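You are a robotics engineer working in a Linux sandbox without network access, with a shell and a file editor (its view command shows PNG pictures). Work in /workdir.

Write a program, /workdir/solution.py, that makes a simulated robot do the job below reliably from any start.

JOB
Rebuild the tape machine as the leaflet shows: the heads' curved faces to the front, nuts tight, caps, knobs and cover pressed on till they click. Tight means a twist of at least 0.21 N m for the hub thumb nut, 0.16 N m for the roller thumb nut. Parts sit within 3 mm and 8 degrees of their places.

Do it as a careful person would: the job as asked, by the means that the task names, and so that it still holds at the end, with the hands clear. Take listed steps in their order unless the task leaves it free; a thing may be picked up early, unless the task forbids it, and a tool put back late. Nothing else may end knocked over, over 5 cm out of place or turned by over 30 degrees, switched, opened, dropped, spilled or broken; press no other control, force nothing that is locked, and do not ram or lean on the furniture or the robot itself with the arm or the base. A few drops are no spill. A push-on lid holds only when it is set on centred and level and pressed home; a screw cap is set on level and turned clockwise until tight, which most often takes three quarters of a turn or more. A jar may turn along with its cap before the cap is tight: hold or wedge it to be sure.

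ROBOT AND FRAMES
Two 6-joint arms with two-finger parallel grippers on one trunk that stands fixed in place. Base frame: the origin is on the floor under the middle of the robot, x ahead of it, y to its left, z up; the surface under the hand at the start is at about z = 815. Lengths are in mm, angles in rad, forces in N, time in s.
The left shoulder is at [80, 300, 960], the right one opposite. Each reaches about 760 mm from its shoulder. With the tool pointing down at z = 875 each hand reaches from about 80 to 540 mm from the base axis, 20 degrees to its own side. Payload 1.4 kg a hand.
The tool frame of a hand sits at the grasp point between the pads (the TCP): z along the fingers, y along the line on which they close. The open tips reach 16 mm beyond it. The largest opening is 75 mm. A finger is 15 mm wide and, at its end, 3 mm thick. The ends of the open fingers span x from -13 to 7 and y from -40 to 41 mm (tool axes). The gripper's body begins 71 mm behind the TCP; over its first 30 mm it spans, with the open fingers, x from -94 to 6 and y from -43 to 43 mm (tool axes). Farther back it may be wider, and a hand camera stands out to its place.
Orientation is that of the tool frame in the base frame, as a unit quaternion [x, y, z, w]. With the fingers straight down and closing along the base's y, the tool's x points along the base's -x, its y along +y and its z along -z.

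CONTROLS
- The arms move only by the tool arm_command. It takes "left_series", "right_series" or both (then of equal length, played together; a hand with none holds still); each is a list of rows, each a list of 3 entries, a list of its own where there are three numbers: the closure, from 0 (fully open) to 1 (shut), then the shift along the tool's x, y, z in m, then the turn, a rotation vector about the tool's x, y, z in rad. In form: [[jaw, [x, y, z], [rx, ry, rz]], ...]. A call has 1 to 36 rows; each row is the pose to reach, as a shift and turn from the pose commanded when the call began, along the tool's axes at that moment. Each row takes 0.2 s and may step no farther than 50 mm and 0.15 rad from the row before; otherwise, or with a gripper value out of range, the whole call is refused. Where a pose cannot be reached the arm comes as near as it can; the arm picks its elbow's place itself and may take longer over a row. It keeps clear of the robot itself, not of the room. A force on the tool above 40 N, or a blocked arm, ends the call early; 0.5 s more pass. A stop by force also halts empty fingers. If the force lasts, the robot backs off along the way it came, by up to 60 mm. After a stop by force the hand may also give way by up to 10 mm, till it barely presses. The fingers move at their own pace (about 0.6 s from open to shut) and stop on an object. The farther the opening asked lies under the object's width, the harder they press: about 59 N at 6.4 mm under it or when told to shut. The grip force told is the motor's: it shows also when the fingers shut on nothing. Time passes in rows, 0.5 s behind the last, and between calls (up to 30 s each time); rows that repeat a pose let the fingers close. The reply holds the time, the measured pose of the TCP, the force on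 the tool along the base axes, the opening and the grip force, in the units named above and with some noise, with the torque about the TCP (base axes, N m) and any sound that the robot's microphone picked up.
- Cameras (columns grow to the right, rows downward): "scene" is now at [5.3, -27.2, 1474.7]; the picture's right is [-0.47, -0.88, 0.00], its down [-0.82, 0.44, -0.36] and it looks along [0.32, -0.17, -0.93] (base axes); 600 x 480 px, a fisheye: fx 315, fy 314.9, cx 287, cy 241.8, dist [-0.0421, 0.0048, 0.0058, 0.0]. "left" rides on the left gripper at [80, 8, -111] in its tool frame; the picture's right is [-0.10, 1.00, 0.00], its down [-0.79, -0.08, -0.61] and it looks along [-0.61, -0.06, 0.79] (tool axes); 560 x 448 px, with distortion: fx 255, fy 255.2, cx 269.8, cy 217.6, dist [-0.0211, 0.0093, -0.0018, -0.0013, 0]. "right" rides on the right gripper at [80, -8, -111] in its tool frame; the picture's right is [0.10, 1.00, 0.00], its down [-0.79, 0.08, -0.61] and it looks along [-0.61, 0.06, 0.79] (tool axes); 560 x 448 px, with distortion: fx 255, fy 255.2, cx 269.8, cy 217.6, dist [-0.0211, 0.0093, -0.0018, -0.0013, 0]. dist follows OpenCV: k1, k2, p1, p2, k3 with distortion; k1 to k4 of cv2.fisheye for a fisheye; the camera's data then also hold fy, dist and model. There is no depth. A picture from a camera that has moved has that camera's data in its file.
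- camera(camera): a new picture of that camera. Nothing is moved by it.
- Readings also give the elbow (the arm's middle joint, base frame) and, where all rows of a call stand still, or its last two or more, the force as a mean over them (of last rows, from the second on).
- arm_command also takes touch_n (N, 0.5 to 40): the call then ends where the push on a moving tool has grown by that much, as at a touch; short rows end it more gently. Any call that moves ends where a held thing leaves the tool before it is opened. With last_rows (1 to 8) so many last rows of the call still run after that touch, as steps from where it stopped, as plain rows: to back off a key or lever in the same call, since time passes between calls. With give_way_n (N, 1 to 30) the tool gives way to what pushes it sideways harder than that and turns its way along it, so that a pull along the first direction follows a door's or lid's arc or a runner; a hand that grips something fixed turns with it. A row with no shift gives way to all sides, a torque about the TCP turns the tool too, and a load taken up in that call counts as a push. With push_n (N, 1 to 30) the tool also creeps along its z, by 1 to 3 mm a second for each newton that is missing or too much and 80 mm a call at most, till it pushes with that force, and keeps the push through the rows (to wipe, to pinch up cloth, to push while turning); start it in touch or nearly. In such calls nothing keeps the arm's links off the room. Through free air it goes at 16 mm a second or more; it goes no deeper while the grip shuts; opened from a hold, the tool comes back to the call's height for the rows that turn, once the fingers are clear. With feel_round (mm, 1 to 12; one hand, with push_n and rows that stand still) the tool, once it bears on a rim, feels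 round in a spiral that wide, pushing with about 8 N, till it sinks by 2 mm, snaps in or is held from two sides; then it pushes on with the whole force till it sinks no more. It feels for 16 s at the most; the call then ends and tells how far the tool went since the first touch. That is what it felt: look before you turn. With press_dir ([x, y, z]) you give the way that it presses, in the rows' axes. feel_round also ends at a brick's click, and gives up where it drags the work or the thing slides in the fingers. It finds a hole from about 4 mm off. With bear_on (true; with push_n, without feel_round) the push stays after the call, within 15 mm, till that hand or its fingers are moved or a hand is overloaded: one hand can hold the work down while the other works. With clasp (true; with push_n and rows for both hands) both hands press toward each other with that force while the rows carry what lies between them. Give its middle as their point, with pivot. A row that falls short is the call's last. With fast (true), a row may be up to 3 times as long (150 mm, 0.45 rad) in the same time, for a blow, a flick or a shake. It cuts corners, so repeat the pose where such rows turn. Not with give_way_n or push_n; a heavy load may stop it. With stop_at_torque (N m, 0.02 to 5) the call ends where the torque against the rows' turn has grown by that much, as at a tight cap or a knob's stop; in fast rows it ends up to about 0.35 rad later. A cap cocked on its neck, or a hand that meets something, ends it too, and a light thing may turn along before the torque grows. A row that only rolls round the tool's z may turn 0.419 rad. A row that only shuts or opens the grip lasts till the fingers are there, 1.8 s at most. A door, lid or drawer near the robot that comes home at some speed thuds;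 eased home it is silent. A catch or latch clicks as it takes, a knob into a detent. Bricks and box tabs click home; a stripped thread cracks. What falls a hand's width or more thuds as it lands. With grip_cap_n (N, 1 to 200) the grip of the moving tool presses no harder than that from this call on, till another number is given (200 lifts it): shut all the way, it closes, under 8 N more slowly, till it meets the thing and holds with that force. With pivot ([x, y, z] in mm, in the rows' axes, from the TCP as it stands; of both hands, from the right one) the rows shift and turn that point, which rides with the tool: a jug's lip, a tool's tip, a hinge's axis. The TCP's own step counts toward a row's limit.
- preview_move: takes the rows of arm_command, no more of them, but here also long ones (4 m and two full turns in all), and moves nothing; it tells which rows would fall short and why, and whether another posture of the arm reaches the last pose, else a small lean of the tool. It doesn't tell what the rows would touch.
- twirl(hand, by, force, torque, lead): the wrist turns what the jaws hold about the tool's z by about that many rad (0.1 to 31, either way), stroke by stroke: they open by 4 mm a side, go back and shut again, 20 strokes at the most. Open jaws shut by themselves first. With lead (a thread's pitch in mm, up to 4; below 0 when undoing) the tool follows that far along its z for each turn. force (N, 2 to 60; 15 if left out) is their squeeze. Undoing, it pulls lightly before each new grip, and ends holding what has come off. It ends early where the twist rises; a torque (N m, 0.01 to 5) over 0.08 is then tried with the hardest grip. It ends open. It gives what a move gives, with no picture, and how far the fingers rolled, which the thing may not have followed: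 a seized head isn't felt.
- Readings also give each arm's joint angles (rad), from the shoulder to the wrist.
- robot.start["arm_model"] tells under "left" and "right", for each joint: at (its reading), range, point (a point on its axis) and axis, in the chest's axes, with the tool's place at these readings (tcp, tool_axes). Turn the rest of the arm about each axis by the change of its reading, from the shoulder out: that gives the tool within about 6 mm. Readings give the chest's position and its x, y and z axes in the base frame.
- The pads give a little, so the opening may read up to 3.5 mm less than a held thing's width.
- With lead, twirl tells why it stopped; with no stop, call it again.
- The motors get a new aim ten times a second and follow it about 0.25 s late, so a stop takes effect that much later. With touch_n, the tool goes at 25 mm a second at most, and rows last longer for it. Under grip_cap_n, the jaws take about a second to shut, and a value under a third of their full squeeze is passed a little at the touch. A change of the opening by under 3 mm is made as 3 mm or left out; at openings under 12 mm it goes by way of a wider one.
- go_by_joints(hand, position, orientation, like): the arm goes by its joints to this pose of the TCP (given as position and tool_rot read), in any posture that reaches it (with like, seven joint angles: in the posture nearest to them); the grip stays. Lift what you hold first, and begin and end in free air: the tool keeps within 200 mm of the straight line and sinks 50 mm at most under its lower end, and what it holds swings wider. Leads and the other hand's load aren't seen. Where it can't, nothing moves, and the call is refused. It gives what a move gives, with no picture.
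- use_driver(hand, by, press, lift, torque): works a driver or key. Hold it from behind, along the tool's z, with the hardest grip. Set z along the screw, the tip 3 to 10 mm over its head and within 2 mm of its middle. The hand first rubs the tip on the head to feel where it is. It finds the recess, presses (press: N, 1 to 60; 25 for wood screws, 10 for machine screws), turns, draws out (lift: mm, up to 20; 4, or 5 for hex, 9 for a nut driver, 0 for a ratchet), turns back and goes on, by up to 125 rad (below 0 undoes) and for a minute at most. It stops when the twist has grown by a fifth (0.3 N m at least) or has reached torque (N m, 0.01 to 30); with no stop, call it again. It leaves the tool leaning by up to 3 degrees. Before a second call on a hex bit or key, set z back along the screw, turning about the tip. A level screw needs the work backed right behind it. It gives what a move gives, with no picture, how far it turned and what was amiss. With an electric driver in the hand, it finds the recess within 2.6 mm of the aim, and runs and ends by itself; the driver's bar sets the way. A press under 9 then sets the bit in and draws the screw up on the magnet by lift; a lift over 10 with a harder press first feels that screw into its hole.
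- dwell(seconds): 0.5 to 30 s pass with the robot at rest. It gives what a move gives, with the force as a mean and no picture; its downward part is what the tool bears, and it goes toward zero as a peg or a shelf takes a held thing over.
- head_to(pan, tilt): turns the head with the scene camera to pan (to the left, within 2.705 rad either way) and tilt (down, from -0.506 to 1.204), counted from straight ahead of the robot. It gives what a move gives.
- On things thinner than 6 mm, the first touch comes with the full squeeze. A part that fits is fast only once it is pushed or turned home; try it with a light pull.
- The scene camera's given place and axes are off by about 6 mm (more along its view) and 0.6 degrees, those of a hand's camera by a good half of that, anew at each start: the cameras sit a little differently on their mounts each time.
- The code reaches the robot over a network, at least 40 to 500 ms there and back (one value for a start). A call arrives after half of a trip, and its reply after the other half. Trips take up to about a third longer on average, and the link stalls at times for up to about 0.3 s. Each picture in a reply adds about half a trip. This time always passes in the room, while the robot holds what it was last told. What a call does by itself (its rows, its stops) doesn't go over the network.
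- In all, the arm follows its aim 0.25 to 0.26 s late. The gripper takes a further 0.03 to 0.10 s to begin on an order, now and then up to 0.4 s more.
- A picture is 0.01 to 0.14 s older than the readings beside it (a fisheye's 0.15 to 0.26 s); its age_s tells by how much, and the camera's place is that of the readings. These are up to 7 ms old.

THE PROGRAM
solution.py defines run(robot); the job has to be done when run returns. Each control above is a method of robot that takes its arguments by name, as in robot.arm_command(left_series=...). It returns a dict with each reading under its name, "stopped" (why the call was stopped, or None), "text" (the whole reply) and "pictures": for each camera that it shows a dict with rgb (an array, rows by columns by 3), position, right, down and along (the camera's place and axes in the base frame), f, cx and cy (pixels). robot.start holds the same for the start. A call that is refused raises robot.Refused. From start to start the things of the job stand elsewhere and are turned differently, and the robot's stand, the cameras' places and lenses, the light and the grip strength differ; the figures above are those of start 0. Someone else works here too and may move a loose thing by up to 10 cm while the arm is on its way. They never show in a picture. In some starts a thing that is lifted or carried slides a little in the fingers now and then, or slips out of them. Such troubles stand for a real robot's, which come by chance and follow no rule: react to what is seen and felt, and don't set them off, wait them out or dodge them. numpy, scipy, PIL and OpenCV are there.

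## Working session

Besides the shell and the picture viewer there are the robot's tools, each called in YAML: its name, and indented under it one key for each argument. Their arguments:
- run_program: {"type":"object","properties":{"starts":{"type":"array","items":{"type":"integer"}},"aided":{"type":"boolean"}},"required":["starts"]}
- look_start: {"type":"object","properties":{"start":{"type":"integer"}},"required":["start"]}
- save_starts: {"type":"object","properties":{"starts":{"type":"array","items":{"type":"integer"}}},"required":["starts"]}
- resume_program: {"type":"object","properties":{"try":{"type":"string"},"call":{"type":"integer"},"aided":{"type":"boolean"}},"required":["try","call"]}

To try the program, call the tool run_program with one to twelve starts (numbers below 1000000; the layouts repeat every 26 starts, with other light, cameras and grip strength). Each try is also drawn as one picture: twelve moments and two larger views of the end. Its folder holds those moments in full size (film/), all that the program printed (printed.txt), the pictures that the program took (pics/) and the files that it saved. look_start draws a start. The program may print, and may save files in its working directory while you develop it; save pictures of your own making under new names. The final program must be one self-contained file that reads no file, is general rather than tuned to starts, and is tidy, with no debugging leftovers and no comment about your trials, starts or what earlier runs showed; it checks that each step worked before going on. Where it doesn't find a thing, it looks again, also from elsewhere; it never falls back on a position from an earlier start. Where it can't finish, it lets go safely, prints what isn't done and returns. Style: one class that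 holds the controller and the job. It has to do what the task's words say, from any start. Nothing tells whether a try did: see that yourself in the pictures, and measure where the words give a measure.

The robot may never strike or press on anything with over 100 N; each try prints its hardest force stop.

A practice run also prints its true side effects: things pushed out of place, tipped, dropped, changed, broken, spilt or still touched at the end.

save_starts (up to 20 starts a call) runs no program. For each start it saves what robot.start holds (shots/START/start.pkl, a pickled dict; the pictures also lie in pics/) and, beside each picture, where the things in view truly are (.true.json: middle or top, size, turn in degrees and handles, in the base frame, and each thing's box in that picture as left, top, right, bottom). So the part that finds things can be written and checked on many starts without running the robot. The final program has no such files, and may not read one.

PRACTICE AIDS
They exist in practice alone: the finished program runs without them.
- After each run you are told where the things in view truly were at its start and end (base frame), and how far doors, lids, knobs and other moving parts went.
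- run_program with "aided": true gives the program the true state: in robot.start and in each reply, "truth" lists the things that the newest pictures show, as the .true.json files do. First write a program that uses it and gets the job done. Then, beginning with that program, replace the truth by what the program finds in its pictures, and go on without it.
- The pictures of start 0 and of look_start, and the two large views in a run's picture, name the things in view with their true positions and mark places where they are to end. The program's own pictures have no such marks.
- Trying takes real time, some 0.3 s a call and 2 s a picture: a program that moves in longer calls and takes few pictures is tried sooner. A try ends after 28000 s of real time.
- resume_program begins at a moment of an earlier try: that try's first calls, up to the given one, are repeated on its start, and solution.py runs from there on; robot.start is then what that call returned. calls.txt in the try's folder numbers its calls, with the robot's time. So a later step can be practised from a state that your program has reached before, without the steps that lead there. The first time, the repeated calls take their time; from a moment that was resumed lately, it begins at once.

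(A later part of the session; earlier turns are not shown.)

```bash
cd /workdir/dev; cat src/70_act*
```

```text
    # ------------------------------------------------------------------------------------------------------ measuring

    def fit_standing(self, view, part, frame, spreads):
        """Fit a part that stands near a pose to a picture, with these doubts about its x, y, z and yaw."""
        kind = part.kind
        edges = part_edges(kind, (inverse(frame) @ view.pose)[:3, 3])
        edges = edges[unblocked(carried(frame, edges[:, :3]), view.pose[:3, 3], self.solids(without=part), slack=6)]

        def frame_for(values):
            return pose(values[..., :3]) @ frame @ pose(axes=about(2, values[..., 3]))

        fit = fit_edges(view, lambda eye: edges, lambda values: swollen(frame_for(values), kind, values[..., 4]),
                        np.diag([*spreads[:3], spreads[3] if kind.box else 1e-3, SIZE_DOUBT]) ** 2,
                        reaches=(10, 7, 5, 3, 2, 2)[2 * (max(spreads) < 2.5):])
        fit.pose = frame_for(fit.values)
        return fit

    def measure(self, view, part, spread):
        """Correct a standing part's place, and the hand's height, by a picture.  Returns whether that shows it."""
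        fit = self.fit_standing(view, part, part.pose, (spread, spread, np.clip(view.doubt[2], 0.4, 3.0), 0.15))
        say('  measure',view.call,view.located,view.doubt.round(1),fit.values.round(1),fit.hits,fit.seen) #DBG
        if fit.share < 0.55 or fit.hits < 25:
            return False
        level = pose(-fit.values[2] * UP)
        part.pose, view.arm.offset = level @ fit.pose, level @ view.arm.offset
        return True

    def measure_height(self, arm, part):
        """Look how high a part stands on its post."""
        for attempt in range(3):
            view = self.look_for(part.pose[None, :3, 3] + part.kind.height * UP, arms=[arm]) if attempt else self.look(arm)
            starts = part.seat @ pose(np.outer(np.arange(0, entry_height(part.seat) + 3, 3), UP), about(2, heading_of(inverse(part.seat) @ part.pose)))
            fit = max((self.fit_standing(view, part, start, (0.5, 0.5, 2, 0.03)) for start in starts), key=lambda fit: fit.hits)
            height = (fit.pose - part.seat)[2, 3]
            say('  height',view.call,view.located,height.round(1),'felt',(part.pose-part.seat)[2,3].round(1),fit.values[:2].round(1),fit.hits,fit.seen,self.check(part)) #DBG
            if fit.share > 0.55 and fit.hits >= 25:
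                part.pose = raised(part.pose, (fit.pose - part.pose)[2, 3])
                return height
        self.forget(part)
        raise Trouble(f"the {part.kind.name} is not seen on its post")

    def measure_held(self, view, part):
        """Fit a held part's pose in the hand to a picture.  It sits as it was gripped, unless that fits clearly worse."""
        kind, frame = part.kind, view.tool @ part.in_hand
        ahead = unit(np.cross(view.tool[:3, 1], frame[:3, 2]))
        middle = pose(frame[:3, 3] + frame[:3, 2] * kind.height / 2, np.c_[ahead, np.cross(frame[:3, 2], ahead), frame[:3, 2]])

        def frame_for(values):
            return middle @ from_twist(values[..., :6]) @ inverse(middle) @ frame

        def fitted(spreads, start=None):
            return fit_edges(view, lambda eye: part_edges(kind, eye), lambda values: swollen(frame_for(values), kind, values[..., 6]),
                             np.diag([*spreads, 0.03 if kind.box else 1e-3, SIZE_DOUBT]) ** 2, start, 0 * view.hidden, (6, 4, 3, 2, 2))

        fit = fitted((1.5, 1.0, 1.2, 0.008, 0.01))
        if fit.share < 0.85 or np.linalg.norm(fit.values[:3]) > 2.5:
            slid = max((fitted((4.0, 1.0, 6.0, 0.008, 0.01), (x, 0, z, 0, 0, 0, 0))
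                        for x in (0, -5, 5, -10, 10) for z in (0, -6, -12)), key=lambda fit: fit.hits)
            if slid.hits > fit.hits + 0.05 * fit.seen or slid.hits > 0.95 * fit.hits and slid.values[2] < -3:
                fit = slid
        if fit.share < 0.7:
            tipped = max((fitted((3.0, 1.0, 6.0, 0.015, 0.3), (0, 0, z, 0, tilt, 0, 0))
                          for z in (0, -6) for tilt in (0.15, -0.15, 0.35, -0.35)), key=lambda fit: fit.hits)
            if tipped.share > fit.share + 0.12:
                fit = tipped
        say('  held',view.call,view.located,fit.values[:3].round(1),(fit.values[3:]*100).round(1),fit.hits,fit.seen) #DBG
        fit.moved = np.linalg.norm(fit.values[:3]) > 2.5 or abs(fit.values[4]) > 0.05
        fit.in_hand = inverse(view.tool) @ frame_for(fit.values)
        return fit

    # ------------------------------------------------------------------------------------------------ moving one part

    def approach(self, part, pick):
        """Bring the open hand over a part and look at it.  Returns whether the grip that was planned still suits it."""
        arm, kind, planned = pick.arm, part.kind, part.pose

        def still_there(view):
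            if part.pose[2, 3] < TABLE + 30:
                self.observe(view)
            if part.kind is not kind or not any(part is other for other in self.parts):
                return False
            seen = self.measure(view, part, 4.0)
            if kind.name == "head cover" and abs(heading_of(inverse(planned) @ part.pose)) > np.pi / 2:
                part.pose = part.pose @ pose(axes=about(2, np.pi))
            change = to_twist(inverse(planned) @ part.pose)
            if not seen and part.pose[2, 3] > TABLE + 30:
                self.forget(part)
                return False
            return np.linalg.norm(change[:3]) < 18 and abs(change[5]) < 0.3

        self.use(arm)
        if pick.blind and not still_there(self.look_for(part.pose[None, :3, 3] + kind.height / 2 * UP, arms=[arm])):
            return False
        arm.jaw = pick.opening
        self.travel(arm, pose(pick.out + 5 * UP) @ part.pose @ pick.hold)
        if not still_there(self.look(arm)):
            return False
        way = angles_for(arm, pose(np.outer((0, 0.3, 0.6, 1), pick.out)) @ part.pose @ pick.hold)
        pick.gap = self.clearance(arm, way, pick.opening, self.solids(without=part)).min()
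        return pick.gap > -part.moves and joint_room(arm, way).min() > 0

    def pick_up(self, part, pick):
        """Grip a part that the hand stands over, and begin to lift it."""
        arm, kind = pick.arm, part.kind
        room = min(pick.gap, (pick.opening - pick.width) / 2)
        self.settle(arm, pose(pick.out) @ part.pose @ pick.hold, np.clip(room - 3, 1.2, 3.0))
        self.shift(arm, part.pose @ pick.hold)
        self.measure(self.look(arm), part, 2.0)
        goal = part.pose @ pick.hold
        miss = (goal - self.tool(arm))[:3, 3]
        say('  down',miss) #DBG
        if np.linalg.norm(miss) > 9:
            self.move_straight(arm, pose(pick.out) @ self.aimed(arm), 15)
            raise Trouble(f"the fingers did not come down round the {kind.name}")
        if np.linalg.norm(miss) > 1.5:
            self.shift(arm, goal, wait=False)
        self.set_jaw(arm, 0)
        say('  grip',arm.opening,pick.width.round(1),(goal - self.tool(arm))[:3, 3]) #DBG
        if not (pick.width - 4.5 < arm.opening < pick.width + 2.5 or not pick.square and arm.opening > 10):
            self.set_jaw(arm, pick.opening, wait=False)
            self.move_straight(arm, pose(pick.out) @ self.aimed(arm), 15)
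            self.forget(part)
            raise Trouble(f"what the fingers met is not as wide as the {kind.name}")
        part.in_hand, arm.load, arm.width = inverse(self.tool(arm)) @ part.pose, part, pick.width
        part.in_hand[1, 3] = inverse(pick.hold)[1, 3]
        out = pick.out if part.seat is None else (entry_height(part.seat) + 8 - (part.pose - part.seat)[2, 3]) * UP
        part.seat = None
        self.move_straight(arm, pose(out) @ self.aimed(arm), 15, wait=False)

    def let_go(self, arm, part, frame):
        """Take the strain off the arm, open the fingers and draw them away upward."""
        self.follow(arm, angles_for(arm, raised(true_tool(arm, arm.angles), -1.0))[None], 15, wait=False)
        self.set_jaw(arm, arm.opening + 9, wait=False)
        part.in_hand, part.pose, arm.load = None, frame, None
        self.move_straight(arm, raised(self.aimed(arm), part.kind.height + 5), 15)

    def put_down(self, arm, frame):
        """Stand the held part on the table or the panel."""
        part = arm.load
        self.travel(arm, raised(frame @ inverse(part.in_hand), 16))
        fit = self.measure_held(self.look(arm), part)
        if fit.share > 0.55:
            part.in_hand = fit.in_hand
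        self.shift(arm, raised(frame, -5) @ inverse(part.in_hand), 6)
        self.let_go(arm, part, pose((*self.held_pose(arm)[:2, 3], frame[2, 3]), frame[:3, :3]))
        part.moves, part.sharpness = part.moves + 1, 0.5

    # ------------------------------------------------------------------------------------------------ fitting one part

    def carrying(self, arm, seat, spot, heights):
        """Joint angles that bring the held part's foot to heights over a spot of its seat."""
        return angles_for(arm, arm.bias @ pose(vectors(*spot, heights)) @ seat @ inverse(arm.load.in_hand))

    def peck(self, arm, seat, spot, level, lift, depth=7.0):
        """Lift the held part and set it down on a spot of a level.  Returns where its foot has come to rest.

        Each joint comes from the same side every time, so that its friction leaves the same lag, which is allowed for.
        """
        path = self.carrying(arm, seat, spot, level + np.r_[lift, np.linspace(lift / 2, -depth, 5)])
        path[0] -= 0.0015 * lift * np.where(path[-1] < path[0] - 0.002, -1, 1)
        clear = max(0, level + lift / 2 - (inverse(arm.bias) @ self.aimed(arm) @ arm.load.in_hand - seat)[2, 3])
        self.follow(arm, np.array([angles_for(arm, raised(self.aimed(arm), clear)), path[0]]), 25, path[1:])
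        landed = (self.held_pose(arm) - seat)[:3, 3]
        arm.bias = pose((*0.8 * np.clip(spot - landed[:2], -2.5, 2.5), 0)) @ arm.bias
        say('  peck',np.array(spot),landed,round(level,1)) #DBG
        return landed

    def seek_hole(self, arm, seat, touches, middle, doubt, lift, tries):
        """Peck at the likeliest spots till the held part sinks in.  Each touch on top rules out the spot where it was."""
        offsets = SEARCH_SPOTS - middle
        for _ in range(tries):
            chances = (1 + np.einsum("xyi,ij,xyj->xy", offsets, np.linalg.inv(doubt), offsets) / 4) ** -3
            top = max(touch[2] for touch in touches)
            for touch in touches:
                near = np.exp(-(np.linalg.norm(SEARCH_SPOTS - touch[:2], axis=2) / 1.1) ** 4)
                chances *= 0.05 + near if touch[2] < top - SUNK_IN else 1 - 0.9 * near
            spot = SEARCH_SPOTS.reshape(-1, 2)[np.argmax(gaussian_filter(chances, 2.5))]
            touches.append(self.peck(arm, seat, spot, top, lift))
            if abs(touches[-1][2] - top) > SUNK_IN:
                return touches[-1][2] < top
        return False

    def thread_on(self, arm, seat):
        """Find the post with the held part.

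        The first touch is made beside the post's middle, to feel its height.  The camera judges distance worst: what
        the height was out by moves the guess along its line of sight, and the doubt is longest along that line.
        """
        part, entry, touches = arm.load, entry_height(seat), []
        for _ in range(4):
            view = self.look(arm)
            fit = self.measure_held(view, part)
            if fit.share < 0.45:
                raise Trouble(f"the {part.kind.name} does not sit well in the fingers")
            self.note_bias(arm)
            if not touches or fit.moved:
                part.in_hand = fit.in_hand
                sight = unit((view.tool @ part.in_hand - view.pose)[:3, 3])
                touches = [self.peck(arm, seat, 3.4 * unit(view.tool[:2, 1]), entry, 10, 11)]
            error = max(touch[2] for touch in touches) - entry
            middle = sight[:2] * error * sight[2] / (sight[2] ** 2 + 0.28)
            doubt = 0.65 ** 2 * np.eye(2) + 1.2 ** 2 * np.outer(sight[:2], sight[:2])
            if error < -7 or self.seek_hole(arm, seat, touches, middle, doubt, 8, 7):
                error = max(touch[2] for touch in touches) - entry if error > -7 else 0
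                say('  IN',part.kind.name,len(touches),'sight',sight,'across',unit(view.tool[:2,1]),'middle',middle,'landed',touches[-1],'top',round(error,2)) #DBG
                correction = pose((*-touches[-1][:2], -error))
                part.in_hand = inverse(self.tool(arm)) @ correction @ self.held_pose(arm)
                return
            self.follow(arm, self.carrying(arm, seat, (0, 0), np.array([entry + error + 9])), 15)
        raise Trouble(f"the {part.kind.name} did not go onto its post")

    def slide_down(self, arm, seat):
        """Take the held part down its post.  Where it catches on a shoulder, feel for the way over that."""
        spot, height = np.zeros(2), (self.held_pose(arm) - seat)[2, 3]
        for _ in range(5):
            aim = max(height - 24, -6)
            self.follow(arm, self.carrying(arm, seat, spot, np.linspace(height, aim, 5)), 6)
            landed = (self.held_pose(arm) - seat)[:3, 3]
            say('  home',landed,arm.force) #DBG
            if landed[2] > max(aim + 6, 11):
                touches = [landed]
                if not self.seek_hole(arm, seat, touches, np.zeros(2), np.eye(2), 5, 6):
                    return
                landed = touches[-1]
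                spot = landed[:2]
            elif aim < 0:
                return
            height = landed[2]

    def set_on_post(self, arm, seat):
        """Carry the held part to its seat and leave it there, as far down as it goes by itself."""
        part = arm.load
        frame = self.best_seating(arm, inverse(part.in_hand), arm.width, part.kind, seat, self.solids()).frame
        self.travel(arm, raised(frame @ inverse(part.in_hand), entry_height(seat) + 12))
        self.clicked = False
        self.thread_on(arm, frame)
        if part.kind.fit != "screw":
            self.slide_down(arm, frame)
        part.seat = seat
        self.let_go(arm, part, raised(frame, (self.held_pose(arm) - seat)[2, 3]))

    def turning_arc(self, kind, seat):
        """The hand that can turn a nut farthest in one stroke, and its tool's poses along that stroke."""
        headings, solids, best = -np.arange(0, 4 * np.pi, ARC_STEP), self.solids(), (-np.inf, None, None)
        solids = [solid for solid in solids if np.hypot(*(solid[:2] - seat[:2, 3])) > 3 or solid[7] < seat[2, 3] + 1]
        for arm in self.arms.values():
            for pitch in PITCHES[3:]:
                tools = seat @ holds(kind, headings, pitch, STYLES[0])[0]
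                angles = angles_for(arm, tools)
                free = (joint_room(arm, angles) > 0.12) & (joint_room(arm, angles_for(arm, raised(tools, 35))) > 0.03)
                if free.any():
                    free[free] = self.clearance(arm, angles[free], kind.grip + 12, solids) > 2
                ends = np.flatnonzero(np.diff(np.r_[False, free, False])).reshape(-1, 2)
                for first, last in ends:
                    score = min((last - first) * ARC_STEP, 2.7) * (1 - 0.3 * abs(pitch)) * (1 + 0.15 * (arm is self.working))
                    spare = max(0, (last - first - 54) // 2)
                    if score > best[0]:
                        best = (score, arm, tools[first + spare:last - spare])
        if best[0] < 0.2:
            raise Trouble("no hand can turn the nut")
        return best[1:]

    def twist_felt(self, arm, seat):
        """The torque on the hand about an upright axis."""
        lever = self.deck[:3, :3] @ (self.tool(arm) - seat)[:3, 3] / 1000
        return (arm.moment + np.cross(lever, arm.force))[2]

    def tighten(self, part):
        """Turn a nut clockwise, stroke by stroke, and return whether it has come tight.

        The strokes are brisk while the nut stands high, then watchful, and once the twist rises they are cut into
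        small steps till it is well over the mark.
        """
        kind, seat = part.kind, part.seat
        arm, arc = self.turning_arc(kind, seat)
        height, at, lead = (part.pose - seat)[2, 3], len(arc) // 2, ARC_STEP * kind.pitch / (2 * np.pi)
        say('  arc',arm.hand,len(arc)*ARC_STEP,np.arccos(-arc[0,2,2]).round(2),height.round(1)) #DBG
        self.use(arm)
        arm.jaw = kind.grip + 12
        self.travel(arm, raised(arc[at], height + 18))
        self.look(arm)
        self.settle(arm, raised(arc[at], height + 16), 1.5)
        self.shift(arm, raised(arc[at], height), wait=False)
        arc = inverse(arm.offset) @ arc
        self.set_jaw(arm, 0)
        free, wary, firm, turned = [0.06], 0, 0, 0.0
        while firm < 8 and turned < 70 and abs(arm.opening - kind.grip + 1) < 4:
            brisk = not wary and height - len(arc) * lead > 1.2
            if at == len(arc) - 1:
                at = 0
                self.set_jaw(arm, kind.grip + 12, wait=False)
                self.follow(arm, angles_for(arm, raised(arc[::-1], height)), 56, wait=False, fast=True)
                self.set_jaw(arm, 0, wait=not brisk, fast=True)
            last = min(at + 2, len(arc) - 1) if wary else len(arc) - 1
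            path = angles_for(arm, raised(arc[at + 1:last + 1], height - (3 if turned < 4 else 1)))
            if brisk:
                self.follow(arm, path, 56, fast=True)
            elif wary:
                self.follow(arm, path, 28)
            elif self.follow(arm, path, 28, may_stop=True, stop_at_torque=0.35):
                wary, last = 4, at + np.argmin(np.abs(wrap(heading_of(arc[at:]) - heading_of(true_tool(arm, arm.angles)))))
            twist = self.twist_felt(arm, seat) - np.median(free)
            if not wary:
                free.append(twist + np.median(free))
            wary = 4 if twist > 0.17 else max(wary - 1, 0)
            firm = firm + (4 if twist > 0.42 else 1) if twist > 1.5 * kind.torque else 0
            turned, height, at = turned + (last - at) * ARC_STEP, max(0, height - (last - at) * lead), last
            say('  turn',round(turned,1),'h',round(height,1),'twist',twist.round(2),np.median(free).round(2),(self.tool(arm)-arm.offset@arc[at])[:3,3].round(1),arm.opening,wary) #DBG
        self.let_go(arm, part, raised(seat, height))
        return self.measure_height(arm, part) < 2.5 and firm >= 8

    @staticmethod
    def bearing(arm, angles, point):
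        """How far beyond these angles the joints must be told to go for the tool to bear down on a point with 1 N."""
        tools = true_tool(arm, angles + np.vstack([np.zeros(6), 1e-5 * np.eye(6)]))
        moves = carried(tools[1:] @ inverse(tools[0]), point[None])[:, 0] - point
        return -moves[:, 2] / 1e-5 / 1000 / JOINT_STIFFNESS

    def press_home(self, part):
        """Press on a part's top with the shut fingers, harder and harder, and return whether it has clicked."""
        top, solids = part.pose[:3, 3] + part.kind.height * UP, self.solids(without=part)
        heading, pitch = (a.ravel() for a in np.meshgrid(HEADINGS, np.arange(-3, 8) / 10))
        corners = vectors(np.interp(pitch, (-0.1, 0.1), (-5, 5.5)), 0, FINGER_TIP)
        tools = pose(top, tool_axes(heading, pitch)) @ pose(-corners)
        options = []
        for arm in self.arms.values():
            costs = self.rate(arm, tools, np.tile(15 * UP, (len(tools), 1)), 0, solids) + 2 * (arm is not self.working)
            for i in np.argsort(costs)[:60]:
                angles = angles_for(arm, tools[i])
                pressing = angles + 38 * self.bearing(arm, angles, top)
                options.append((costs[i] + max(3 - min(joint_room(arm, pressing) * 100, body_room(arm, pressing)), 0), arm, tools[i]))
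        cost, arm, tool = min(options, key=lambda option: option[0])
        self.use(arm)
        arm.jaw = 0
        self.travel(arm, raised(tool, 12))
        self.look(arm)
        self.settle(arm, raised(tool, 10), 1.5)
        above = self.aimed(arm)
        self.shift(arm, tool, wait=False)
        angles, last = arm_angles(arm, arm.aim), 0
        push = self.bearing(arm, angles, top)
        for force in (15, 22, 28, 34, 39, 44):
            stopped = self.follow(arm, angles + np.outer(np.linspace(last, force, 5)[1:], push), 10, may_stop=True)
            say('  push',force,(self.tool(arm)-tool)[:3,3].round(1),arm.force,stopped,self.clicked) #DBG
            last = force
            if self.clicked or stopped:
                break
        if not stopped:
            self.follow(arm, angles + np.outer(np.linspace(last, 0, 8)[1:], push), 25, wait=False)
        self.move_straight(arm, raised(above, 15), 15)
        return self.measure_height(arm, part) < 2.5 and self.clicked
```

```bash
cd /workdir/dev; cat build.py harness.py e8.py; head -c 1500 aid.py; echo; cat o.sh ed.py
```

```text
import sys,glob,os
d=os.path.dirname(os.path.abspath(__file__))
def source(): return ''.join(open(f).read() for f in sorted(glob.glob(d+'/src/*.py')))
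if __name__=='__main__':
    s=source()
    if len(sys.argv)==1: s=''.join(l for l in s.splitlines(True) if '#DBG' not in l)
    if len(sys.argv)>1: s+=open(d+'/harness.py').read()+''.join(open(f).read() for f in sys.argv[1:])
    compile(s,'solution.py','exec'); open(d+'/../solution.py','w').write(s)

# ===== practice harness (not part of the final program) =====
import pickle, time, traceback
np.set_printoptions(precision=2, suppress=True, linewidth=200)
LIMIT=1700
class TimeUp(BaseException): pass
class Logged:
    def __init__(s, robot):
        s.r, s.start, s.Refused, s.log, s.t = robot, robot.start, robot.Refused, [], 0
        s.real={}; s.t0=time.time(); s.add('start', {}, robot.start)
    def add(s, n, k, r):
        r = dict(r); r['pictures'] = {c: {**p, 'rgb': None} for c, p in r.get('pictures', {}).items()}
        s.t = r.get('time', s.t); s.last = r
        s.log.append((n, k, r))
    def __getattr__(s, n):
        def f(**k):
            t=time.time(); r = getattr(s.r, n)(**k); s.real[n]=s.real.get(n,0)+time.time()-t; s.add(n, k, r)
            if s.t>LIMIT: raise TimeUp()
            return r
        return f
    def save(s):
        pickle.dump(s.log, open('log.pkl', 'wb')); pickle.dump(_views, open('views.pkl', 'wb'))
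_out = []; _views = {}
def _recorded(method):
    def f(J, *a, **k):
        v = method(J, *a, **k); arm = v.arm; v.call = len(J.robot.log) - 1
        _views[v.call] = dict({k: x for k, x in vars(v).items() if k not in ('image', 'hidden', 'arm', 'fit', 'tones')}, hand=arm and arm.hand,
            opening=arm and arm.opening, load=arm and arm.load and (arm.load.kind.name, arm.load.in_hand), deck=J.deck,
            parts=[(p.kind.name, p.pose.copy(), p.seated) for p in J.parts if p.in_hand is None and p.kind])
        return v
    return f
TapeMachineJob.look = _recorded(TapeMachineJob.look)
TapeMachineJob.look_with_head = _recorded(TapeMachineJob.look_with_head)
def say(*a):
    _out.append(' '.join(str(x) for x in a))
def run(robot):
    lg = Logged(robot)
    try:
        experiment(lg)
    except TimeUp: say('TIME UP'); print('time up')
    except Exception:
        say(traceback.format_exc()); print(traceback.format_exc()[-400:])
    finally:
        say('REAL',round(time.time()-lg.t0),{k:round(v) for k,v in lg.real.items()},'cpu',round(time.process_time()),'sim',lg.t); lg.save(); open('out.txt', 'w').write('\n'.join(_out) + '\n')
def check(J,part):
    t=truth_of(J,J.robot,part.kind.name,part.seat[:3,3]); return '' if t is None else f'T{t[0].round()} {t[2]}'
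TapeMachineJob.check=check
def report(J):
    n,d,T=J.layout; out=[]; used=set()
    for name,x,y,yaw in T:
        if name not in KINDS: continue
        c=np.array([x,y])-d; e,j=min((np.linalg.norm(p.pose[:2,3]-c),j) for j,p in enumerate(J.parts)); p=J.parts[j]
        if e>25: out.append(f"MISS {name}{c.astype(int)}"); continue
        used.add(j)
        if p.kind.name!=name: out.append(f"{name}->{p.kind.name}")
        elif e>12: out.append(f"off {name} {e:.0f}")
    return '; '.join(out+[f'EXTRA {p.kind.name}{p.pose[:2,3].astype(int)}' for j,p in enumerate(J.parts) if j not in used])
def set_layout(J,robot):
    T=robot.start['truth']
    n=max(LAYOUTS,key=lambda n:sum(any(t['name']==u[0] and abs(t['centre'][0]-u[1])+abs(t['centre'][1]-u[2])<4 for u in LAYOUTS[n][1]) for t in T))
    d,T=LAYOUTS[n]; d=np.array((d[0]-1,d[1]-3)); J.true_deck=np.r_[d,815.]; J.layout=(n,d,T)
def experiment(robot):
    global print
    real=print; print=lambda *a:None
    J=TapeMachineJob(robot); set_layout(J,robot); J.get_ready(); say('READY',robot.t,J.layout[0],report(J)); bad=[]
    for name,places,height in LEAFLET_STEPS:
        if any(places==b or name=='head cover' and abs(b[0][0]+43)<1 for b in bad): continue
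        seats=[pose((*p,height)) for p in places]
        try: J.fit_all(KINDS[name],seats)
        except Exception as e:
            say('FAILED',name,e if isinstance(e,Trouble) else traceback.format_exc()); real('FAILED',name,str(e)[:60]); bad.append(places)
            with suppress(Exception): J.free_hands(seats[0])
    for a in J.arms.values(): J.park(a)
    J.look_with_head(np.arctan2(*J.deck[1::-1,3]),1.0); say('END',robot.t)
LAYOUTS={0: ((425.0, -225.0), [('reel table', 605.0, 68.0, -28.0), ('hub adaptor', 612.0, -172.0, 7.0), ('guide roller', 621.0, 226.0, 146.0), ('reel table', 520.0, -666.0, 110.0), ('guide roller', 508.0, -557.0, 87.0), ('erase head', 471.0, 115.0, -110.0), ('record head', 407.0, 95.0, -17.0), ('playback head', 255.0, -28.0, 125.0), ('capstan sleeve', 319.0, 255.0, 105.0), ('hub thumb nut', 418.0, 0.0, -101.0), ('roller cap', 520.0, 131.0, -78.0), ('level knob', 468.0, 68.0, -52.0), ('hub thumb nut', 460.0, -453.0, -87.0), ('roller cap', 409.0, -516.0, -104.0), ('level knob', 307.0, -665.0, -102.0), ('head cover', 284.0, -527.0, -61.0), ('pinch roller', 590.0, -508.0, 29.0), ('roller thumb nut', 259.0, -423.0, -116.0), ('leaflet', 777.0, -340.0, -92.0), ('hub adaptor', 579.0, -265.0, 34.0)]), 1: ((475.0, -275.0), [('reel table', 314.0, 97.0, 26.0), ('hub adaptor', 698.0, 139.0, -23.0), ('guide roller', 342.0, -13.0, -95.0), ('reel table', 654.0, -186.0, -106.0), ('hub adaptor', 655.0, -320.0, -74.0), ('guide roller', 329.0, -713.0, -53.0), ('erase head', 414.0, 71.0, -78.0), ('record head', 300.0, -80.0, -91.0), ('playback head', 542.0, -44.0, -84.0), ('capstan sleeve', 533.0, 237.0, 85.0), ('pinch roller', 429.0, -526.0, -41.0), ('hub thumb nut', 418.0, -56.0, -118.0), ('roller cap', 521.0, 141.0, -51.0), ('level knob', 448.0, 167.0, -7.0),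 ('hub thumb nut', 616.0, -487.0, -78.0), ('roller cap', 540.0, -747.0, 154.0), ('level knob', 346.0, -655.0, 81.0), ('head cover', 349.0
#!/bin/bash
# o.sh RUN [grep -v pattern]
grep -v "${2:-settle}" /workdir/runs/$1/out.txt | tr -s ' ' | sed 's/np.float64//g; s/array//g; s/\[ /[/g; s/ \]/]/g' | cut -c1-${3:-230}
"""tiny edit helpers: from ed import *"""
def sub(f,a,b,n=1):
    s=open(f).read(); assert s.count(a)>=1,('missing',f,a[:60]); assert n==0 or s.count(a)==n,('count',s.count(a),a[:60]); open(f,'w').write(s.replace(a,b))
def span(f,a,z,b):
    s=open(f).read(); i=s.index(a); j=s.index(z,i+1) if z else len(s); open(f,'w').write(s[:i]+b+s[j:])
```

```bash
cd /workdir/dev; cat fake.py; cat lib.py
```

```text
"""offline fake robot: kinematics, crude contacts, ray-cast pictures.  python3 fake.py [-v] [-e events] layout..."""
import sys,time,lib,traceback
from lib import *
exec(open('aid.py').read().split('\n')[0])
START=pickle.load(open('/workdir/shots/12/start.pkl','rb'))
TT=tones(np.array([55.,100,140]))
def paint(n):
    m,r,g=TT+PAINTS[n][:3]; return np.exp([m+r/2-g/3,m+2*g/3,m-r/2-g/3])-8
def cast(o,d,shape,size):
    with np.errstate(all='ignore'):
        lo,hi=(size[0]-o)/d,(size[1]-o)/d; a,b=np.minimum(lo,hi),np.maximum(lo,hi)
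        if shape=='cyl':
            A=d[...,0]**2+d[...,1]**2; B=o[0]*d[...,0]+o[1]*d[...,1]; D=B*B-A*(o[0]**2+o[1]**2-size[1][0]**2); q=np.sqrt(D)
            a[...,0]=a[...,1]=(-B-q)/A; b[...,0]=b[...,1]=(-B+q)/A
        t=a.max(-1); return np.where((t<b.min(-1))&(t>0),t,np.inf),a.argmax(-1)
def part_prims(k,F):
    top,side,patch=(paint(k.paints[i]) for i in (0,1,-1)); out=[]
    if k.box:
        d,w=k.box; head=k.name!='head cover'
        out.append((F,'box',((-5.5 if head else -d,-w,0),(d,w,k.height)),top,side))
        if head:
            for y in (11.3,10,8.3,6,3.5): out.append((F,'box',((head_front(y-.6),-y,0),(-5.5,y,k.height)),patch,patch*.7))
        return out
    P=k.profile
    for (r0,z0,_),(r1,z1,_) in zip(P,P[1:]):
        if z1>z0:
            n=1 if abs(r1-r0)<.6 else 3
            for i in range(n): r=r0+(r1-r0)*(i+.5)/n; out.append((F,'cyl',((-r,-r,z0+(z1-z0)*i/n),(r,r,z0+(z1-z0)*(i+1)/n)),top,side))
    if k.name=='pinch roller': out.append((F,'cyl',((-9.3,-9.3,-.02),(9.3,9.3,20.02)),patch,patch))
    out.append((F,'cyl',((-4.1,-4.1,-.04),(4.1,4.1,k.height+.04 if P[-1,0] else 1)),side*.35,side*.35))
    return out
class Fake:
    Refused=Refused
    def __init__(s,n,seed=0,events=''):
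        s.rng=R=np.random.default_rng(seed*100+n); s.t=0; s.log=[]; s.events=events; s.bumps=[]; s.calls=0; s.pics=0; s.keep=None
        d,T=LAYOUTS[n%26]; s.deck=pose((*d,815.)); s.start=START; J=TapeMachineJob(s); s.arms=J.arms; s.parts=[]; s.pan,s.tilt=0,1.2; s.clear=J.clearance
        s.fix=machine_solids()+[block(0,0,2000,2000,TABLE-100,TABLE),block(-d[0],-d[1],163,420,-37,40)]; I=np.eye(4); c=lambda *a:np.array(a,float)
        s.static=[(I,'box',((-215,-670,-110),(495,670,TABLE)),c(55,100,140),c(40,60,80)),(I,'box',((-124.7,-187.5,TABLE),(124.3,187.5,0)),c(170,168,155),c(30,30,32)),
            (I,'box',((-57,-50,0),(-23.2,50,3.56)),c(170,125,25),c(110,80,15)),(inverse(s.deck),'box',((-163,-420,778),(163,420,855)),c(50,50,52),c(35,35,35))]
        for y in (1,-1):
            s.static+=[(I,'box',((-125,min(y*187.5,y*199.6),TABLE),(125,max(y*187.5,y*199.6),1.44)),c(130,80,55),c(100,55,35)),(pose((59.9,y*29.94,0)),'box',((-17.24,-27.27,0),(17.24,27.27,3.69)),c(25,25,25),c(20,20,20)),
              (pose((59.96,y*29.94,0)),'box',((-15.15,-25.2,0),(15.15,25.2,3.72)),c(235,230,190),c(20,20,20)),(pose((55,y*115,0)),'cyl',((-36.3,-36.3,0),(36.3,36.3,.01)),c(70,70,70),c(70,70,70)),(pose((55,y*115,0)),'cyl',((-35.3,-35.3,0),(35.3,35.3,.02)),c(170,168,155),c(170,168,155))]
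        for pl,r,h in POSTS:
            for p in pl: s.static.append((pose((*p,0)),'cyl',((-r,-r,0),(r,r,h)),c(150,150,150),c(110,110,110)))
        for name,x,y,yaw in T:
            F=pose((x-d[0],y-d[1],TABLE),about(2,np.radians(yaw+90)))
            if name in KINDS: s.parts.append(Record(kind=KINDS[name],pose=F,seat=None,home=False,turned=0,held=None))
            elif name=='leaflet':
                s.static.append((F@pose((-96,0,0),about(1,.42)),'box',((0,-210,0),(3,210,290)),c(230,230,220),c(225,225,215))); s.fix+=leaflet_solids(F@pose((-96,0,0)))
            elif 'spool' in name or 'reel' in name: s.static.append((F,'cyl',((-89,-89,0),(89,89,14)),c(200,50,40),c(120,40,40))); s.fix.append(cylinder(*F[:2,3],89,TABLE,TABLE+14))
        for name,places,z in LEAFLET_STEPS:
            for _ in range(len(places)-sum(p.kind.name==name for p in s.parts)): s.parts.append(Record(kind=KINDS[name],pose=s.free_spot(np.array([0,R.choice([-330,330]),TABLE]),120,30),seat=None,home=False,turned=0,held=None))
        s.seats=[(name,pose((*p,z))) for name,places,z in LEAFLET_STEPS for p in places]
        for a in s.arms.values():
            a.base=inverse(s.deck); a.errors=ARM_ERRORS*R.normal(size=25)*.6; a.cmd=a.reading; a.q=a.angles.copy(); a.fric=R.uniform(.001,.005,6); a.op=75.; a.load=a.nut=None; a.mz=0; a.stick=None
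        s.start={**START,**s.reply()}
    def solids(s,*skip): return s.fix+[o for p in s.parts if not p.held and not any(p is k for k in skip) for o in s.psol(p)]
    def psol(s,p):
        if p.pose[2,2]>.99: return part_solids(p.kind,p.pose)
        h=carried(p.pose,part_hull(p.kind)); (x,y),(a,b),t=cv2.minAreaRect(h[:,:2].astype(np.float32)); return [block(x,y,a/2,b/2,h[:,2].min(),h[:,2].max(),np.radians(t))]
    def free_spot(s,c,r,room,skip=None):
        while True:
            p=c+np.r_[s.rng.uniform(-r,r,2),0]
            if distances(p[None]+5*UP,[o for o in s.solids(skip) if o[7]>TABLE],99)[0]>room and p[0]>-190: return pose(p,about(2,s.rng.uniform(0,6.3)))
            r+=.5
    def reply(s,stopped=None,text=''):
        r=dict(stopped=stopped,text=text,time=s.t,pictures={}); s.log.append(0)
        for h,a in s.arms.items():
            T=arm_frames(a,getattr(a,'qr',a.q))[0]; r.update({h+'_position':T[:3,3].round(1),h+'_tool_rot':Rotation.from_matrix(T[:3,:3]).as_quat(),h+'_gripper_width':a.op,h+'_contact_force':[0,0,0],h+'_moment':[0,0,a.mz]})
        return r
    def floor(s,p,F):
        """height at which a part at this pose is borne"""
        if p.seat is None and F[2,2]>.9:
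            for name,S in s.seats:
                miss=np.hypot(*(F-S)[:2,3]); top=S[2,3]+entry_height(S)
                if name==p.kind.name and miss<12 and F[2,3]>top-15:
                    if F[2,3]>=top or miss>1.25 or p.kind.box and abs(wrap(heading_of(F)*(1+(name=='head cover'))))>.15 or getattr(p,'ontop',0): p.ontop=F[2,3]<top; return top
                    p.seat=S; p.past=False
        if p.seat is not None:
            S=p.seat; top=S[2,3]+entry_height(S)
            if F[2,3]>top: p.seat=None; return top
            if p.kind.fit=='screw': return top-3.7-(top-3.7-S[2,3])*min(p.turned/37.7,1)
            if p.kind.fit=='click' and not p.home: return S[2,3]+3.5
            if p.kind.name in('pinch roller','reel table','hub adaptor') and not p.past:
                if F[2,3]>=top-12 or np.hypot(*(F-S)[:2,3])>.9 or getattr(p,'ontop',0): p.ontop=F[2,3]<top-12; return top-12
                p.past=True
            return S[2,3]
        return (0 if (np.abs(F[:2,3])<DECK_HALF).all() else TABLE)+F[2,3]-carried(F,part_hull(p.kind))[:,2].min()
    def rest(s,p,random=False):
        F=p.pose; ups=np.vstack([UP,-UP,np.eye(3)[:2],-np.eye(3)[:2]]) if p.kind.box else np.array([UP,-UP,unit(F[2,:3]*(1,1,0)+(1e-3,0,0))])
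        u=ups[s.rng.integers(len(ups))] if random else ups[np.argmax(ups@F[2,:3])]; c=F[:3,3]+F[:3,2]*p.kind.height/2
        R=Rotation.align_vectors([UP],[F[:3,:3]@u])[0].as_matrix()@F[:3,:3]; p.pose=pose(c-R[:,2]*p.kind.height/2,R)
        if p.seat is not None:
            p.pose[:2,3]=p.seat[:2,3]; p.past=p.past or s.rng.random()<.7
        p.ontop=1; p.pose[2,3]=s.floor(p,p.pose)
    def arm_command(s,left_series=None,right_series=None,fast=False,stop_at_torque=None):
        a=s.arms['left' if left_series else 'right']; rows=left_series or right_series; c0=a.cmd; s.t+=.8; s.calls+=1; text=''; last=c0
        assert 0<len(rows)<=36
        for jaw,sh,rv in rows:
            g=c0@from_twist(np.r_[np.array(sh)*1000,rv]); st=to_twist(inverse(last)@g); last=g
            if np.linalg.norm(st[:3])>50*(1+2*fast) or np.linalg.norm(st[3:])>.15*(1+2*fast) or not 0<=jaw<=1: raise Refused(f'step {st}')
        for jaw,sh,rv in rows:
            s.t+=.2; g=c0@from_twist(np.r_[np.array(sh)*1000,rv]); q=arm_angles(a,g); lim=a.limits.copy(); lim[0,2]=.2; qc=np.clip(q,*lim); a.cmd=arm_frames(a,qc)[0]
            if np.abs(a.cmd-g).max()>.5: text+=f'out of reach, approached as far as the arm can: joint {np.abs(q-qc).argmax()} short {np.abs(a.cmd-g).max():.0f}\n'
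            elif body_room(a,q[None])[0]<-2 and a.stick is None: s.bumps.append(f'body@{s.t:.0f}')
            before=true_tool(a,getattr(a,'qr',a.q)); a.q=np.clip(a.q,qc-a.fric,qc+a.fric); T=true_tool(a,a.q); p=a.load; want=75*(1-jaw); skip=[p,a.nut]
            if p:
                F=T@p.held[0]; lift=max(0,s.floor(p,F)-F[2,3]); T=raised(T,lift); p.pose=T@p.held[0]
                if p.pose[2,3]>p.held[1]+70 and p.seat is None and not p.held[2]:
                    p.held[2]=True; u=s.rng.random()
                    if 's' in s.events and u<.25: p.held[0]=inverse(T)@raised(p.pose,-5); say('   [slip]')
                    elif ('d' in s.events or 'D' in s.events) and u>.85:
                        p.held=a.load=None; p.pose[:2,3]=s.free_spot(p.pose[:3,3]*(1,1,0)+TABLE*UP,40,p.kind.radius+8,p)[:2,3]; s.rest(p,'D' in s.events); a.op=0; a.qr=a.q; a.cmd=arm_frames(a,a.q)[0]; say('   [drop]',p.pose[2,:3],p.pose[:3,3])
                        return s.reply('the held thing left the tool','heard: thud')
            elif a.nut:
                n=a.nut; n.turned-=wrap(heading_of(T)-heading_of(before)); n.turned=min(n.turned,38.2); n.pose[2,3]=s.floor(n,n.pose); a.mz=.06+max(0,n.turned-37.7)*1.5; n.home=n.turned>37.7+n.kind.torque/1.5
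            elif a.op<1:
                tip=carried(T,np.array([(0,0,FINGER_TIP)]))[0]
                for o in s.parts:
                    if o.seat is not None and o.kind.fit=='click' and (a.stick is not None and a.stick[1] is o or a.stick is None and np.hypot(*(tip-o.pose[:3,3])[:2])<12):
                        depth=o.pose[2,3]+o.kind.height-tip[2]; skip.append(o)
                        if depth>0:
                            a.stick=a.stick or (before,o); T=a.stick[0]
                            if depth>45 and not o.home: o.home=True; o.pose[2,3]=o.seat[2,3]; text+='heard: snap\n'
                        else: a.stick=None
            a.qr=angles_for(a,T)
            if want>a.op and (p or a.nut):
                if p:
                    p.held=None; z=p.pose[2,3]; s.rest(p)
                    if z-p.pose[2,3]>15 and p.seat is None: s.bumps.append(f'let fall {p.kind.name}')
                a.load=a.nut=None; a.mz=0
            if not(a.load or a.nut):
                for o in s.parts if want<a.op else ():
                    L=inverse(T)@o.pose; H=carried(L,part_hull(o.kind)); c=H.mean(0); w=np.ptp(H[:,1]) if o.kind.box or abs(L[1,2])>.5 else o.kind.grip
                    if not o.held and abs(c[1])<a.op/2+3 and H[:,0].min()<3 and H[:,0].max()>-12 and abs(c[0])<o.kind.radius+4 and -35<H[:,2].min()<FINGER_TIP-2 and want<w and (o.seat is None or not any(k.seat is not None and np.hypot(*(k.seat-o.seat)[:2,3])<3 and k.seat[2,3]>o.seat[2,3] for k in s.parts)):
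                        skip.append(o)
                        if o.kind.box:
                            L=pose(c)@pose(axes=Rotation.align_vectors([[0,1,0]],[L[:3,np.argmax(abs(L[1,:3]))]*np.sign(L[1,np.argmax(abs(L[1,:3]))])])[0].as_matrix())@pose(-c)@L if np.abs(L[1,:3]).max()<.999 else L
                            w=np.ptp(carried(L,part_hull(o.kind))[:,1])
                        want=w-1.5
                        if o.seat is not None and o.kind.fit=='screw': a.nut=o
                        else: L[1,3]-=c[1]; o.held=[L,o.pose[2,3],False]; a.load=o; o.ontop=0
                        s.t+=.4; break
                a.op=want
            if 'm' in s.events and not a.load and s.rng.random()<.02:
                for o in s.parts:
                    if o.pose[2,3]==TABLE and 100<np.linalg.norm((o.pose-T)[:3,3])<200 and not getattr(s,'moved',0)>2 and a.op>10:
                        s.moved=getattr(s,'moved',0)+1; o.pose=s.free_spot(o.pose[:3,3],70,o.kind.radius+25,o); say('   [moved]',o.kind.name,o.pose[:2,3]); break
            load=a.load and a.load.seat is None and not a.load.ontop and carried(a.load.held[0],part_hull(a.load.kind))
            gap=s.clear(a,a.qr[None],a.op,s.solids(*skip),load if isinstance(load,np.ndarray) else None)[0]
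            if gap<-1.5 and a.stick is None and gap<body_room(a,a.qr[None])[0]-1.5: s.bumps.append(f'{gap:.0f}@{s.t:.0f}'); say('   [bump]',round(gap,1),T[:3,3].round(),a.op)
            if stop_at_torque and a.mz>stop_at_torque+.06: a.cmd=arm_frames(a,a.qr)[0]; return s.reply('torque',text)
        return s.reply(None,text)
    def head_to(s,pan,tilt): s.pan,s.tilt=pan,tilt; s.t+=1.7; return s.reply()
    def dwell(s,seconds): s.t+=seconds+1; return s.reply()
    def camera(s,camera):
        P=dict(START['pictures'][camera]); s.t+=.4; s.pics+=1
        if camera=='scene':
            R=about(2,s.pan)@about(1,s.tilt)@np.array([[0,0,1],[-1,0,0],[0,-1,0.]]); told=pose(about(2,s.pan)@(30,-22,1480),R); true=inverse(s.deck)@told@from_twist((3,-2,4,.006,-.005,.003))
        else:
            a=s.arms[camera]; q=getattr(a,'qr',a.q); told=arm_frames(a,q)[0]@a.mount; T=true_tool(a,q); true=T@true_mount(a,a.errors[16:22])
        v=Record(image=np.zeros(P['rgb'].shape,np.float32),pose=true,focal=np.array([P['f'],P['fy']]),centre=np.array([P['cx'],P['cy']]),fisheye=P['model']=='fisheye',distortion=np.array(P['dist']))
        H,W=v.image.shape[:2]
        if not hasattr(s,'rays'+camera):
            big=Record(**{**vars(v),'image':np.zeros((2*H,2*W)),'focal':2*v.focal,'centre':2*v.centre+.5,'pose':np.eye(4)}); setattr(s,'rays'+camera,lines_of_sight(big).astype(np.float32))
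        rays=getattr(s,'rays'+camera); Z=np.full((H,W),np.inf,np.float32); im=v.image; im[:]=(150,125,90)
        for F,shape,size,top,side in s.static+[x for p in s.parts for x in part_prims(p.kind,p.pose)]:
            size=np.array(size,np.float32); C=carried(F,np.array([(x,y,z) for x in np.linspace(*size[:,0],3) for y in np.linspace(*size[:,1],3) for z in size[:,2]])); z=(C-true[:3,3])@true[:3,2]
            if z.max()<0: continue
            px=project(v,C); x0,y0,x1,y1=(0,0,W,H) if z.min()<40 or np.ptp(size,axis=0).max()>200 else np.r_[px.min(0)-4,px.max(0)+5].astype(int).clip(0,(W,H,W,H))
            if x1<=x0 or y1<=y0: continue
            L=(inverse(F)@true).astype(np.float32); t,face=cast(L[:3,3],rays[y0:y1,x0:x1]@L[:3,:3].T,shape,size); m=t<Z[y0:y1,x0:x1]
            Z[y0:y1,x0:x1][m]=t[m]; lit=(face[m]==2) if abs(F[2,2])>.7 else (face[m]!=2); im[y0:y1,x0:x1][m]=np.where(lit[:,None],top,side)
        if camera!='scene':
            m=outlines(v,[carried(T,b+np.outer(np.sign(b[:,1]),(0,.2,0))) for b in gripper_bodies(a.op)])>0; im[m&(Z>(125 if a.load else 60))]=(32,32,34)
        im=(cv2.GaussianBlur(im,(0,0),.7)+s.rng.normal(0,1.5,im.shape)).clip(0,255).astype(np.uint8); s.keep=im
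        P.update(rgb=im,position=told[:3,3],right=told[:3,0],down=told[:3,1],along=told[:3,2]); r=s.reply(); r['pictures']={camera:P}; return r
    def verdict(s):
        bad=[p.kind.name for p in s.parts if p.seat is None or abs(p.pose[2,3]-p.seat[2,3])>1 or p.kind.fit!='loose' and not p.home]
        return f"sim {s.t:.0f}s calls {s.calls} pics {s.pics} bad {bad if len(bad)<4 else len(bad)} bumps {len(s.bumps)} {s.bumps[:5]}"
def _rec(m):
    def f(J,*a,**k): v=m(J,*a,**k); v.call=len(J.robot.log); return v
    return f
TapeMachineJob.look=_rec(TapeMachineJob.look); TapeMachineJob.check=lambda J,p:''
if __name__=='__main__':
    A=sys.argv[1:]; ev=A[A.index('-e')+1] if '-e' in A else ''
    for n in [int(x) for x in A if x.isdigit()]:
        out=open(f'fk/{n}.txt','w',buffering=1); say=lib.say=lambda *a:print(*a,file=out); lib.print=lambda *a:print('PRINT',*a,file=out)
        t0=time.time(); F=Fake(n,n//26,ev)
        try: TapeMachineJob(F).run()
        except Exception: say(traceback.format_exc()); print(traceback.format_exc()[-500:])
        if F.keep is not None: save(f'fk/{n}.png',F.keep)
        txt=open(f'fk/{n}.txt').read(); print(n,f'{time.time()-t0:.0f}s',F.verdict(),'troubles',txt.count('TROUBLE'),'changed',txt.count('changed'),'search',txt.count('search'),[l[6:120] for l in txt.split('\n') if 'Stopped' in l],flush=True)
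"""offline: the program's code, plus replay of logged runs"""
import build,pickle,glob,json,os
def say(*a): pass
exec(compile(build.source(),'src','exec'))
np.set_printoptions(precision=2,suppress=True,linewidth=200)
def save(n,rgb): cv2.imwrite(n,np.ascontiguousarray(np.clip(rgb,0,255).astype(np.uint8)[...,::-1]))
def load(run):
    d=f'/workdir/runs/{run}'; L=pickle.load(open(d+'/log.pkl','rb'))
    fs=sorted((f for f in glob.glob(d+'/pics/*.png') if not os.path.basename(f).startswith('000_')),key=lambda f:int(os.path.basename(f).split('_')[0])); i=0
    for n,k,r in L[1:]:
        for c,p in r['pictures'].items():
            p['file']=fs[i]; assert fs[i].endswith(c+'.png'); i+=1
    return L
def rgb(p): return cv2.imread(p['file'])[...,::-1]
class Refused(Exception): pass
class Replay:
    Refused=Refused
    def __init__(s,run): s.L=load(run); s.start=s.L[0][2]; s.i=0; s.t=0; s.log=[]
    def __getattr__(s,n):
        def f(**k):
            s.i+=1
            if s.i>=len(s.L): raise EOFError
            m,kk,r=s.L[s.i]
            if m!=n: raise EOFError(f'diverged at {s.i}: {m} vs {n}')
            s.t=r.get('time',s.t); s.last=r
            return {**r,'pictures':{c:{**p,'rgb':rgb(p)} for c,p in r['pictures'].items()}}
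        return f
def grid(ims,cols):
    H=max(i.shape[0] for i in ims);W=max(i.shape[1] for i in ims)
    M=np.zeros((-(-len(ims)//cols)*H,cols*W,3),np.uint8)
    for k,i in enumerate(ims): M[k//cols*H:k//cols*H+i.shape[0],k%cols*W:k%cols*W+i.shape[1]]=np.clip(i,0,255)
    return M
def cached(n):
    C=pickle.load(open(f'/workdir/dev/cache/{n}.pkl','rb'))
    C['views']=[Record(**{**w,'image':w['image'].astype(np.float32),'hidden':w['hidden'].astype(np.uint8)}) for w in C['views']]
    C['arms']={h:Record(**a) for h,a in C['arms'].items()}
    return Record(**C)
def crop(v,p,half_mm,size=200,rot=None):
    """crop round a 3D point"""
    c=project(v,np.array([p],float))[0]; dist=np.linalg.norm(v.pose[:3,3]-p); s=half_mm/dist*v.focal[0]/(size/2)
    if rot is None: rot=not v.fisheye
    g=(np.arange(size)-size/2+.5)*s*(-1 if rot else 1)
    m=np.stack(np.broadcast_arrays(c[0]+g[None],c[1]+g[:,None]),-1).astype(np.float32)
    im=cv2.remap(v.image,m[...,0],m[...,1],cv2.INTER_CUBIC)
    return im,(lambda q:(project(v,q)-c)/s*(-1 if rot else 1)+size/2-.5)
def run_views(run):
    L=load(run); V={}
    for i,w in pickle.load(open(f'/workdir/runs/{run}/views.pkl','rb')).items():
        v=Record(**w); p,=L[i][2]['pictures'].values(); v.image=rgb(p).astype(np.float32); v.truth=L[i][2].get('truth'); v.arm=None
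        v.hidden=outlines(v,[carried(v.tool,b) for b in gripper_bodies(v.opening)],3) if v.hand else np.zeros(v.image.shape[:2],np.uint8); V[i]=v
    return V
def overlay(v,kind,F,half=None,size=200,label='',more=()):
    im,f=crop(v,F[:3,3]+kind.height/2*UP,half or kind.radius*1.3+8,size); im=np.ascontiguousarray(np.clip(im,0,255).astype(np.uint8))
    for G,col in ((F,(255,0,255)),*((G,(0,255,0)) for G in more)):
        for p in f(carried(G,part_edges(kind,(inverse(G)@v.pose)[:3,3])[:,:3])): cv2.circle(im,(int(round(p[0])),int(round(p[1]))),0,col,1)
    cv2.putText(im,str(label),(2,11),0,.38,(255,255,0),1); return im
```

```bash
cd /workdir/dev; grep -v -e settle -e peck -e ' turn' -e push -e home fk/0.txt | cut -c1-150 | tail -45 | head -24; grep -n -i sleeve fk/0.txt | head -5
```

```text
  height 98 True -0.0 felt -0.1 [ 0.1 -0.1] 95 95 
== capstan sleeve 205.59999999999823 98 [-106.  480.] True ('right', np.float64(0.3), np.float64(2.3), 'pitch', np.float64(0.6), '')
  measure 100 False [2.3 2.1 3.1] [-0.3 -0.   0.1 -0.   0. ] 67 67
  measure 103 False [2.3 2.2 3.1] [-0.1 -0.2  0.1 -0.   0. ] 65 68
  down [ 1.08 -1.79 -2.53]
  grip 14.5 16.0 [ 0.07 -0.12  0.05]
  held 106 True [ 7.2  0.4 -4. ] [-0.3  0.1 -0.  -0.5] 44 67
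  held 116 True [ 8.4 -0.1 -4.6] [ 0.   0.1 -0.  -0.6] 47 67
  IN capstan sleeve 1 sight [ 0.89  0.03 -0.45] across [0.01 1.  ] middle [6.08 0.21] landed [ 2.09  3.19 18.7 ] top 0
  height 120 True -1.3 felt -1.7 [ 0.  -0.3] 21 44 
  height 122 True 2.1 felt -1.7 [-0.2  0. ] 21 67 
  height 124 True 0.9 felt -1.7 [0.2 0.1] 27 67 
  TROUBLE 259.59999999999644 the capstan sleeve is not seen on its post
PRINT capstan sleeve: the capstan sleeve is not seen on its post; trying again
  search capstan sleeve 0 1193
  search capstan sleeve 1 572
  search capstan sleeve 2 69
  search capstan sleeve 3 45
  search capstan sleeve 4 22
  search capstan sleeve 5 7
  search capstan sleeve 6 7
  search capstan sleeve 7 1
  search capstan sleeve 8 1
  search capstan sleeve 9 1
60:== capstan sleeve 205.59999999999823 98 [-106.  480.] True ('right', np.float64(0.3), np.float64(2.3), 'pitch', np.float64(0.6), '')
78:  IN capstan sleeve 1 sight [ 0.89  0.03 -0.45] across [0.01 1.  ] middle [6.08 0.21] landed [ 2.09  3.19 18.7 ] top 0
83:  TROUBLE 259.59999999999644 the capstan sleeve is not seen on its post
84:PRINT capstan sleeve: the capstan sleeve is not seen on its post; trying again
85:  search capstan sleeve 0 1193
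```

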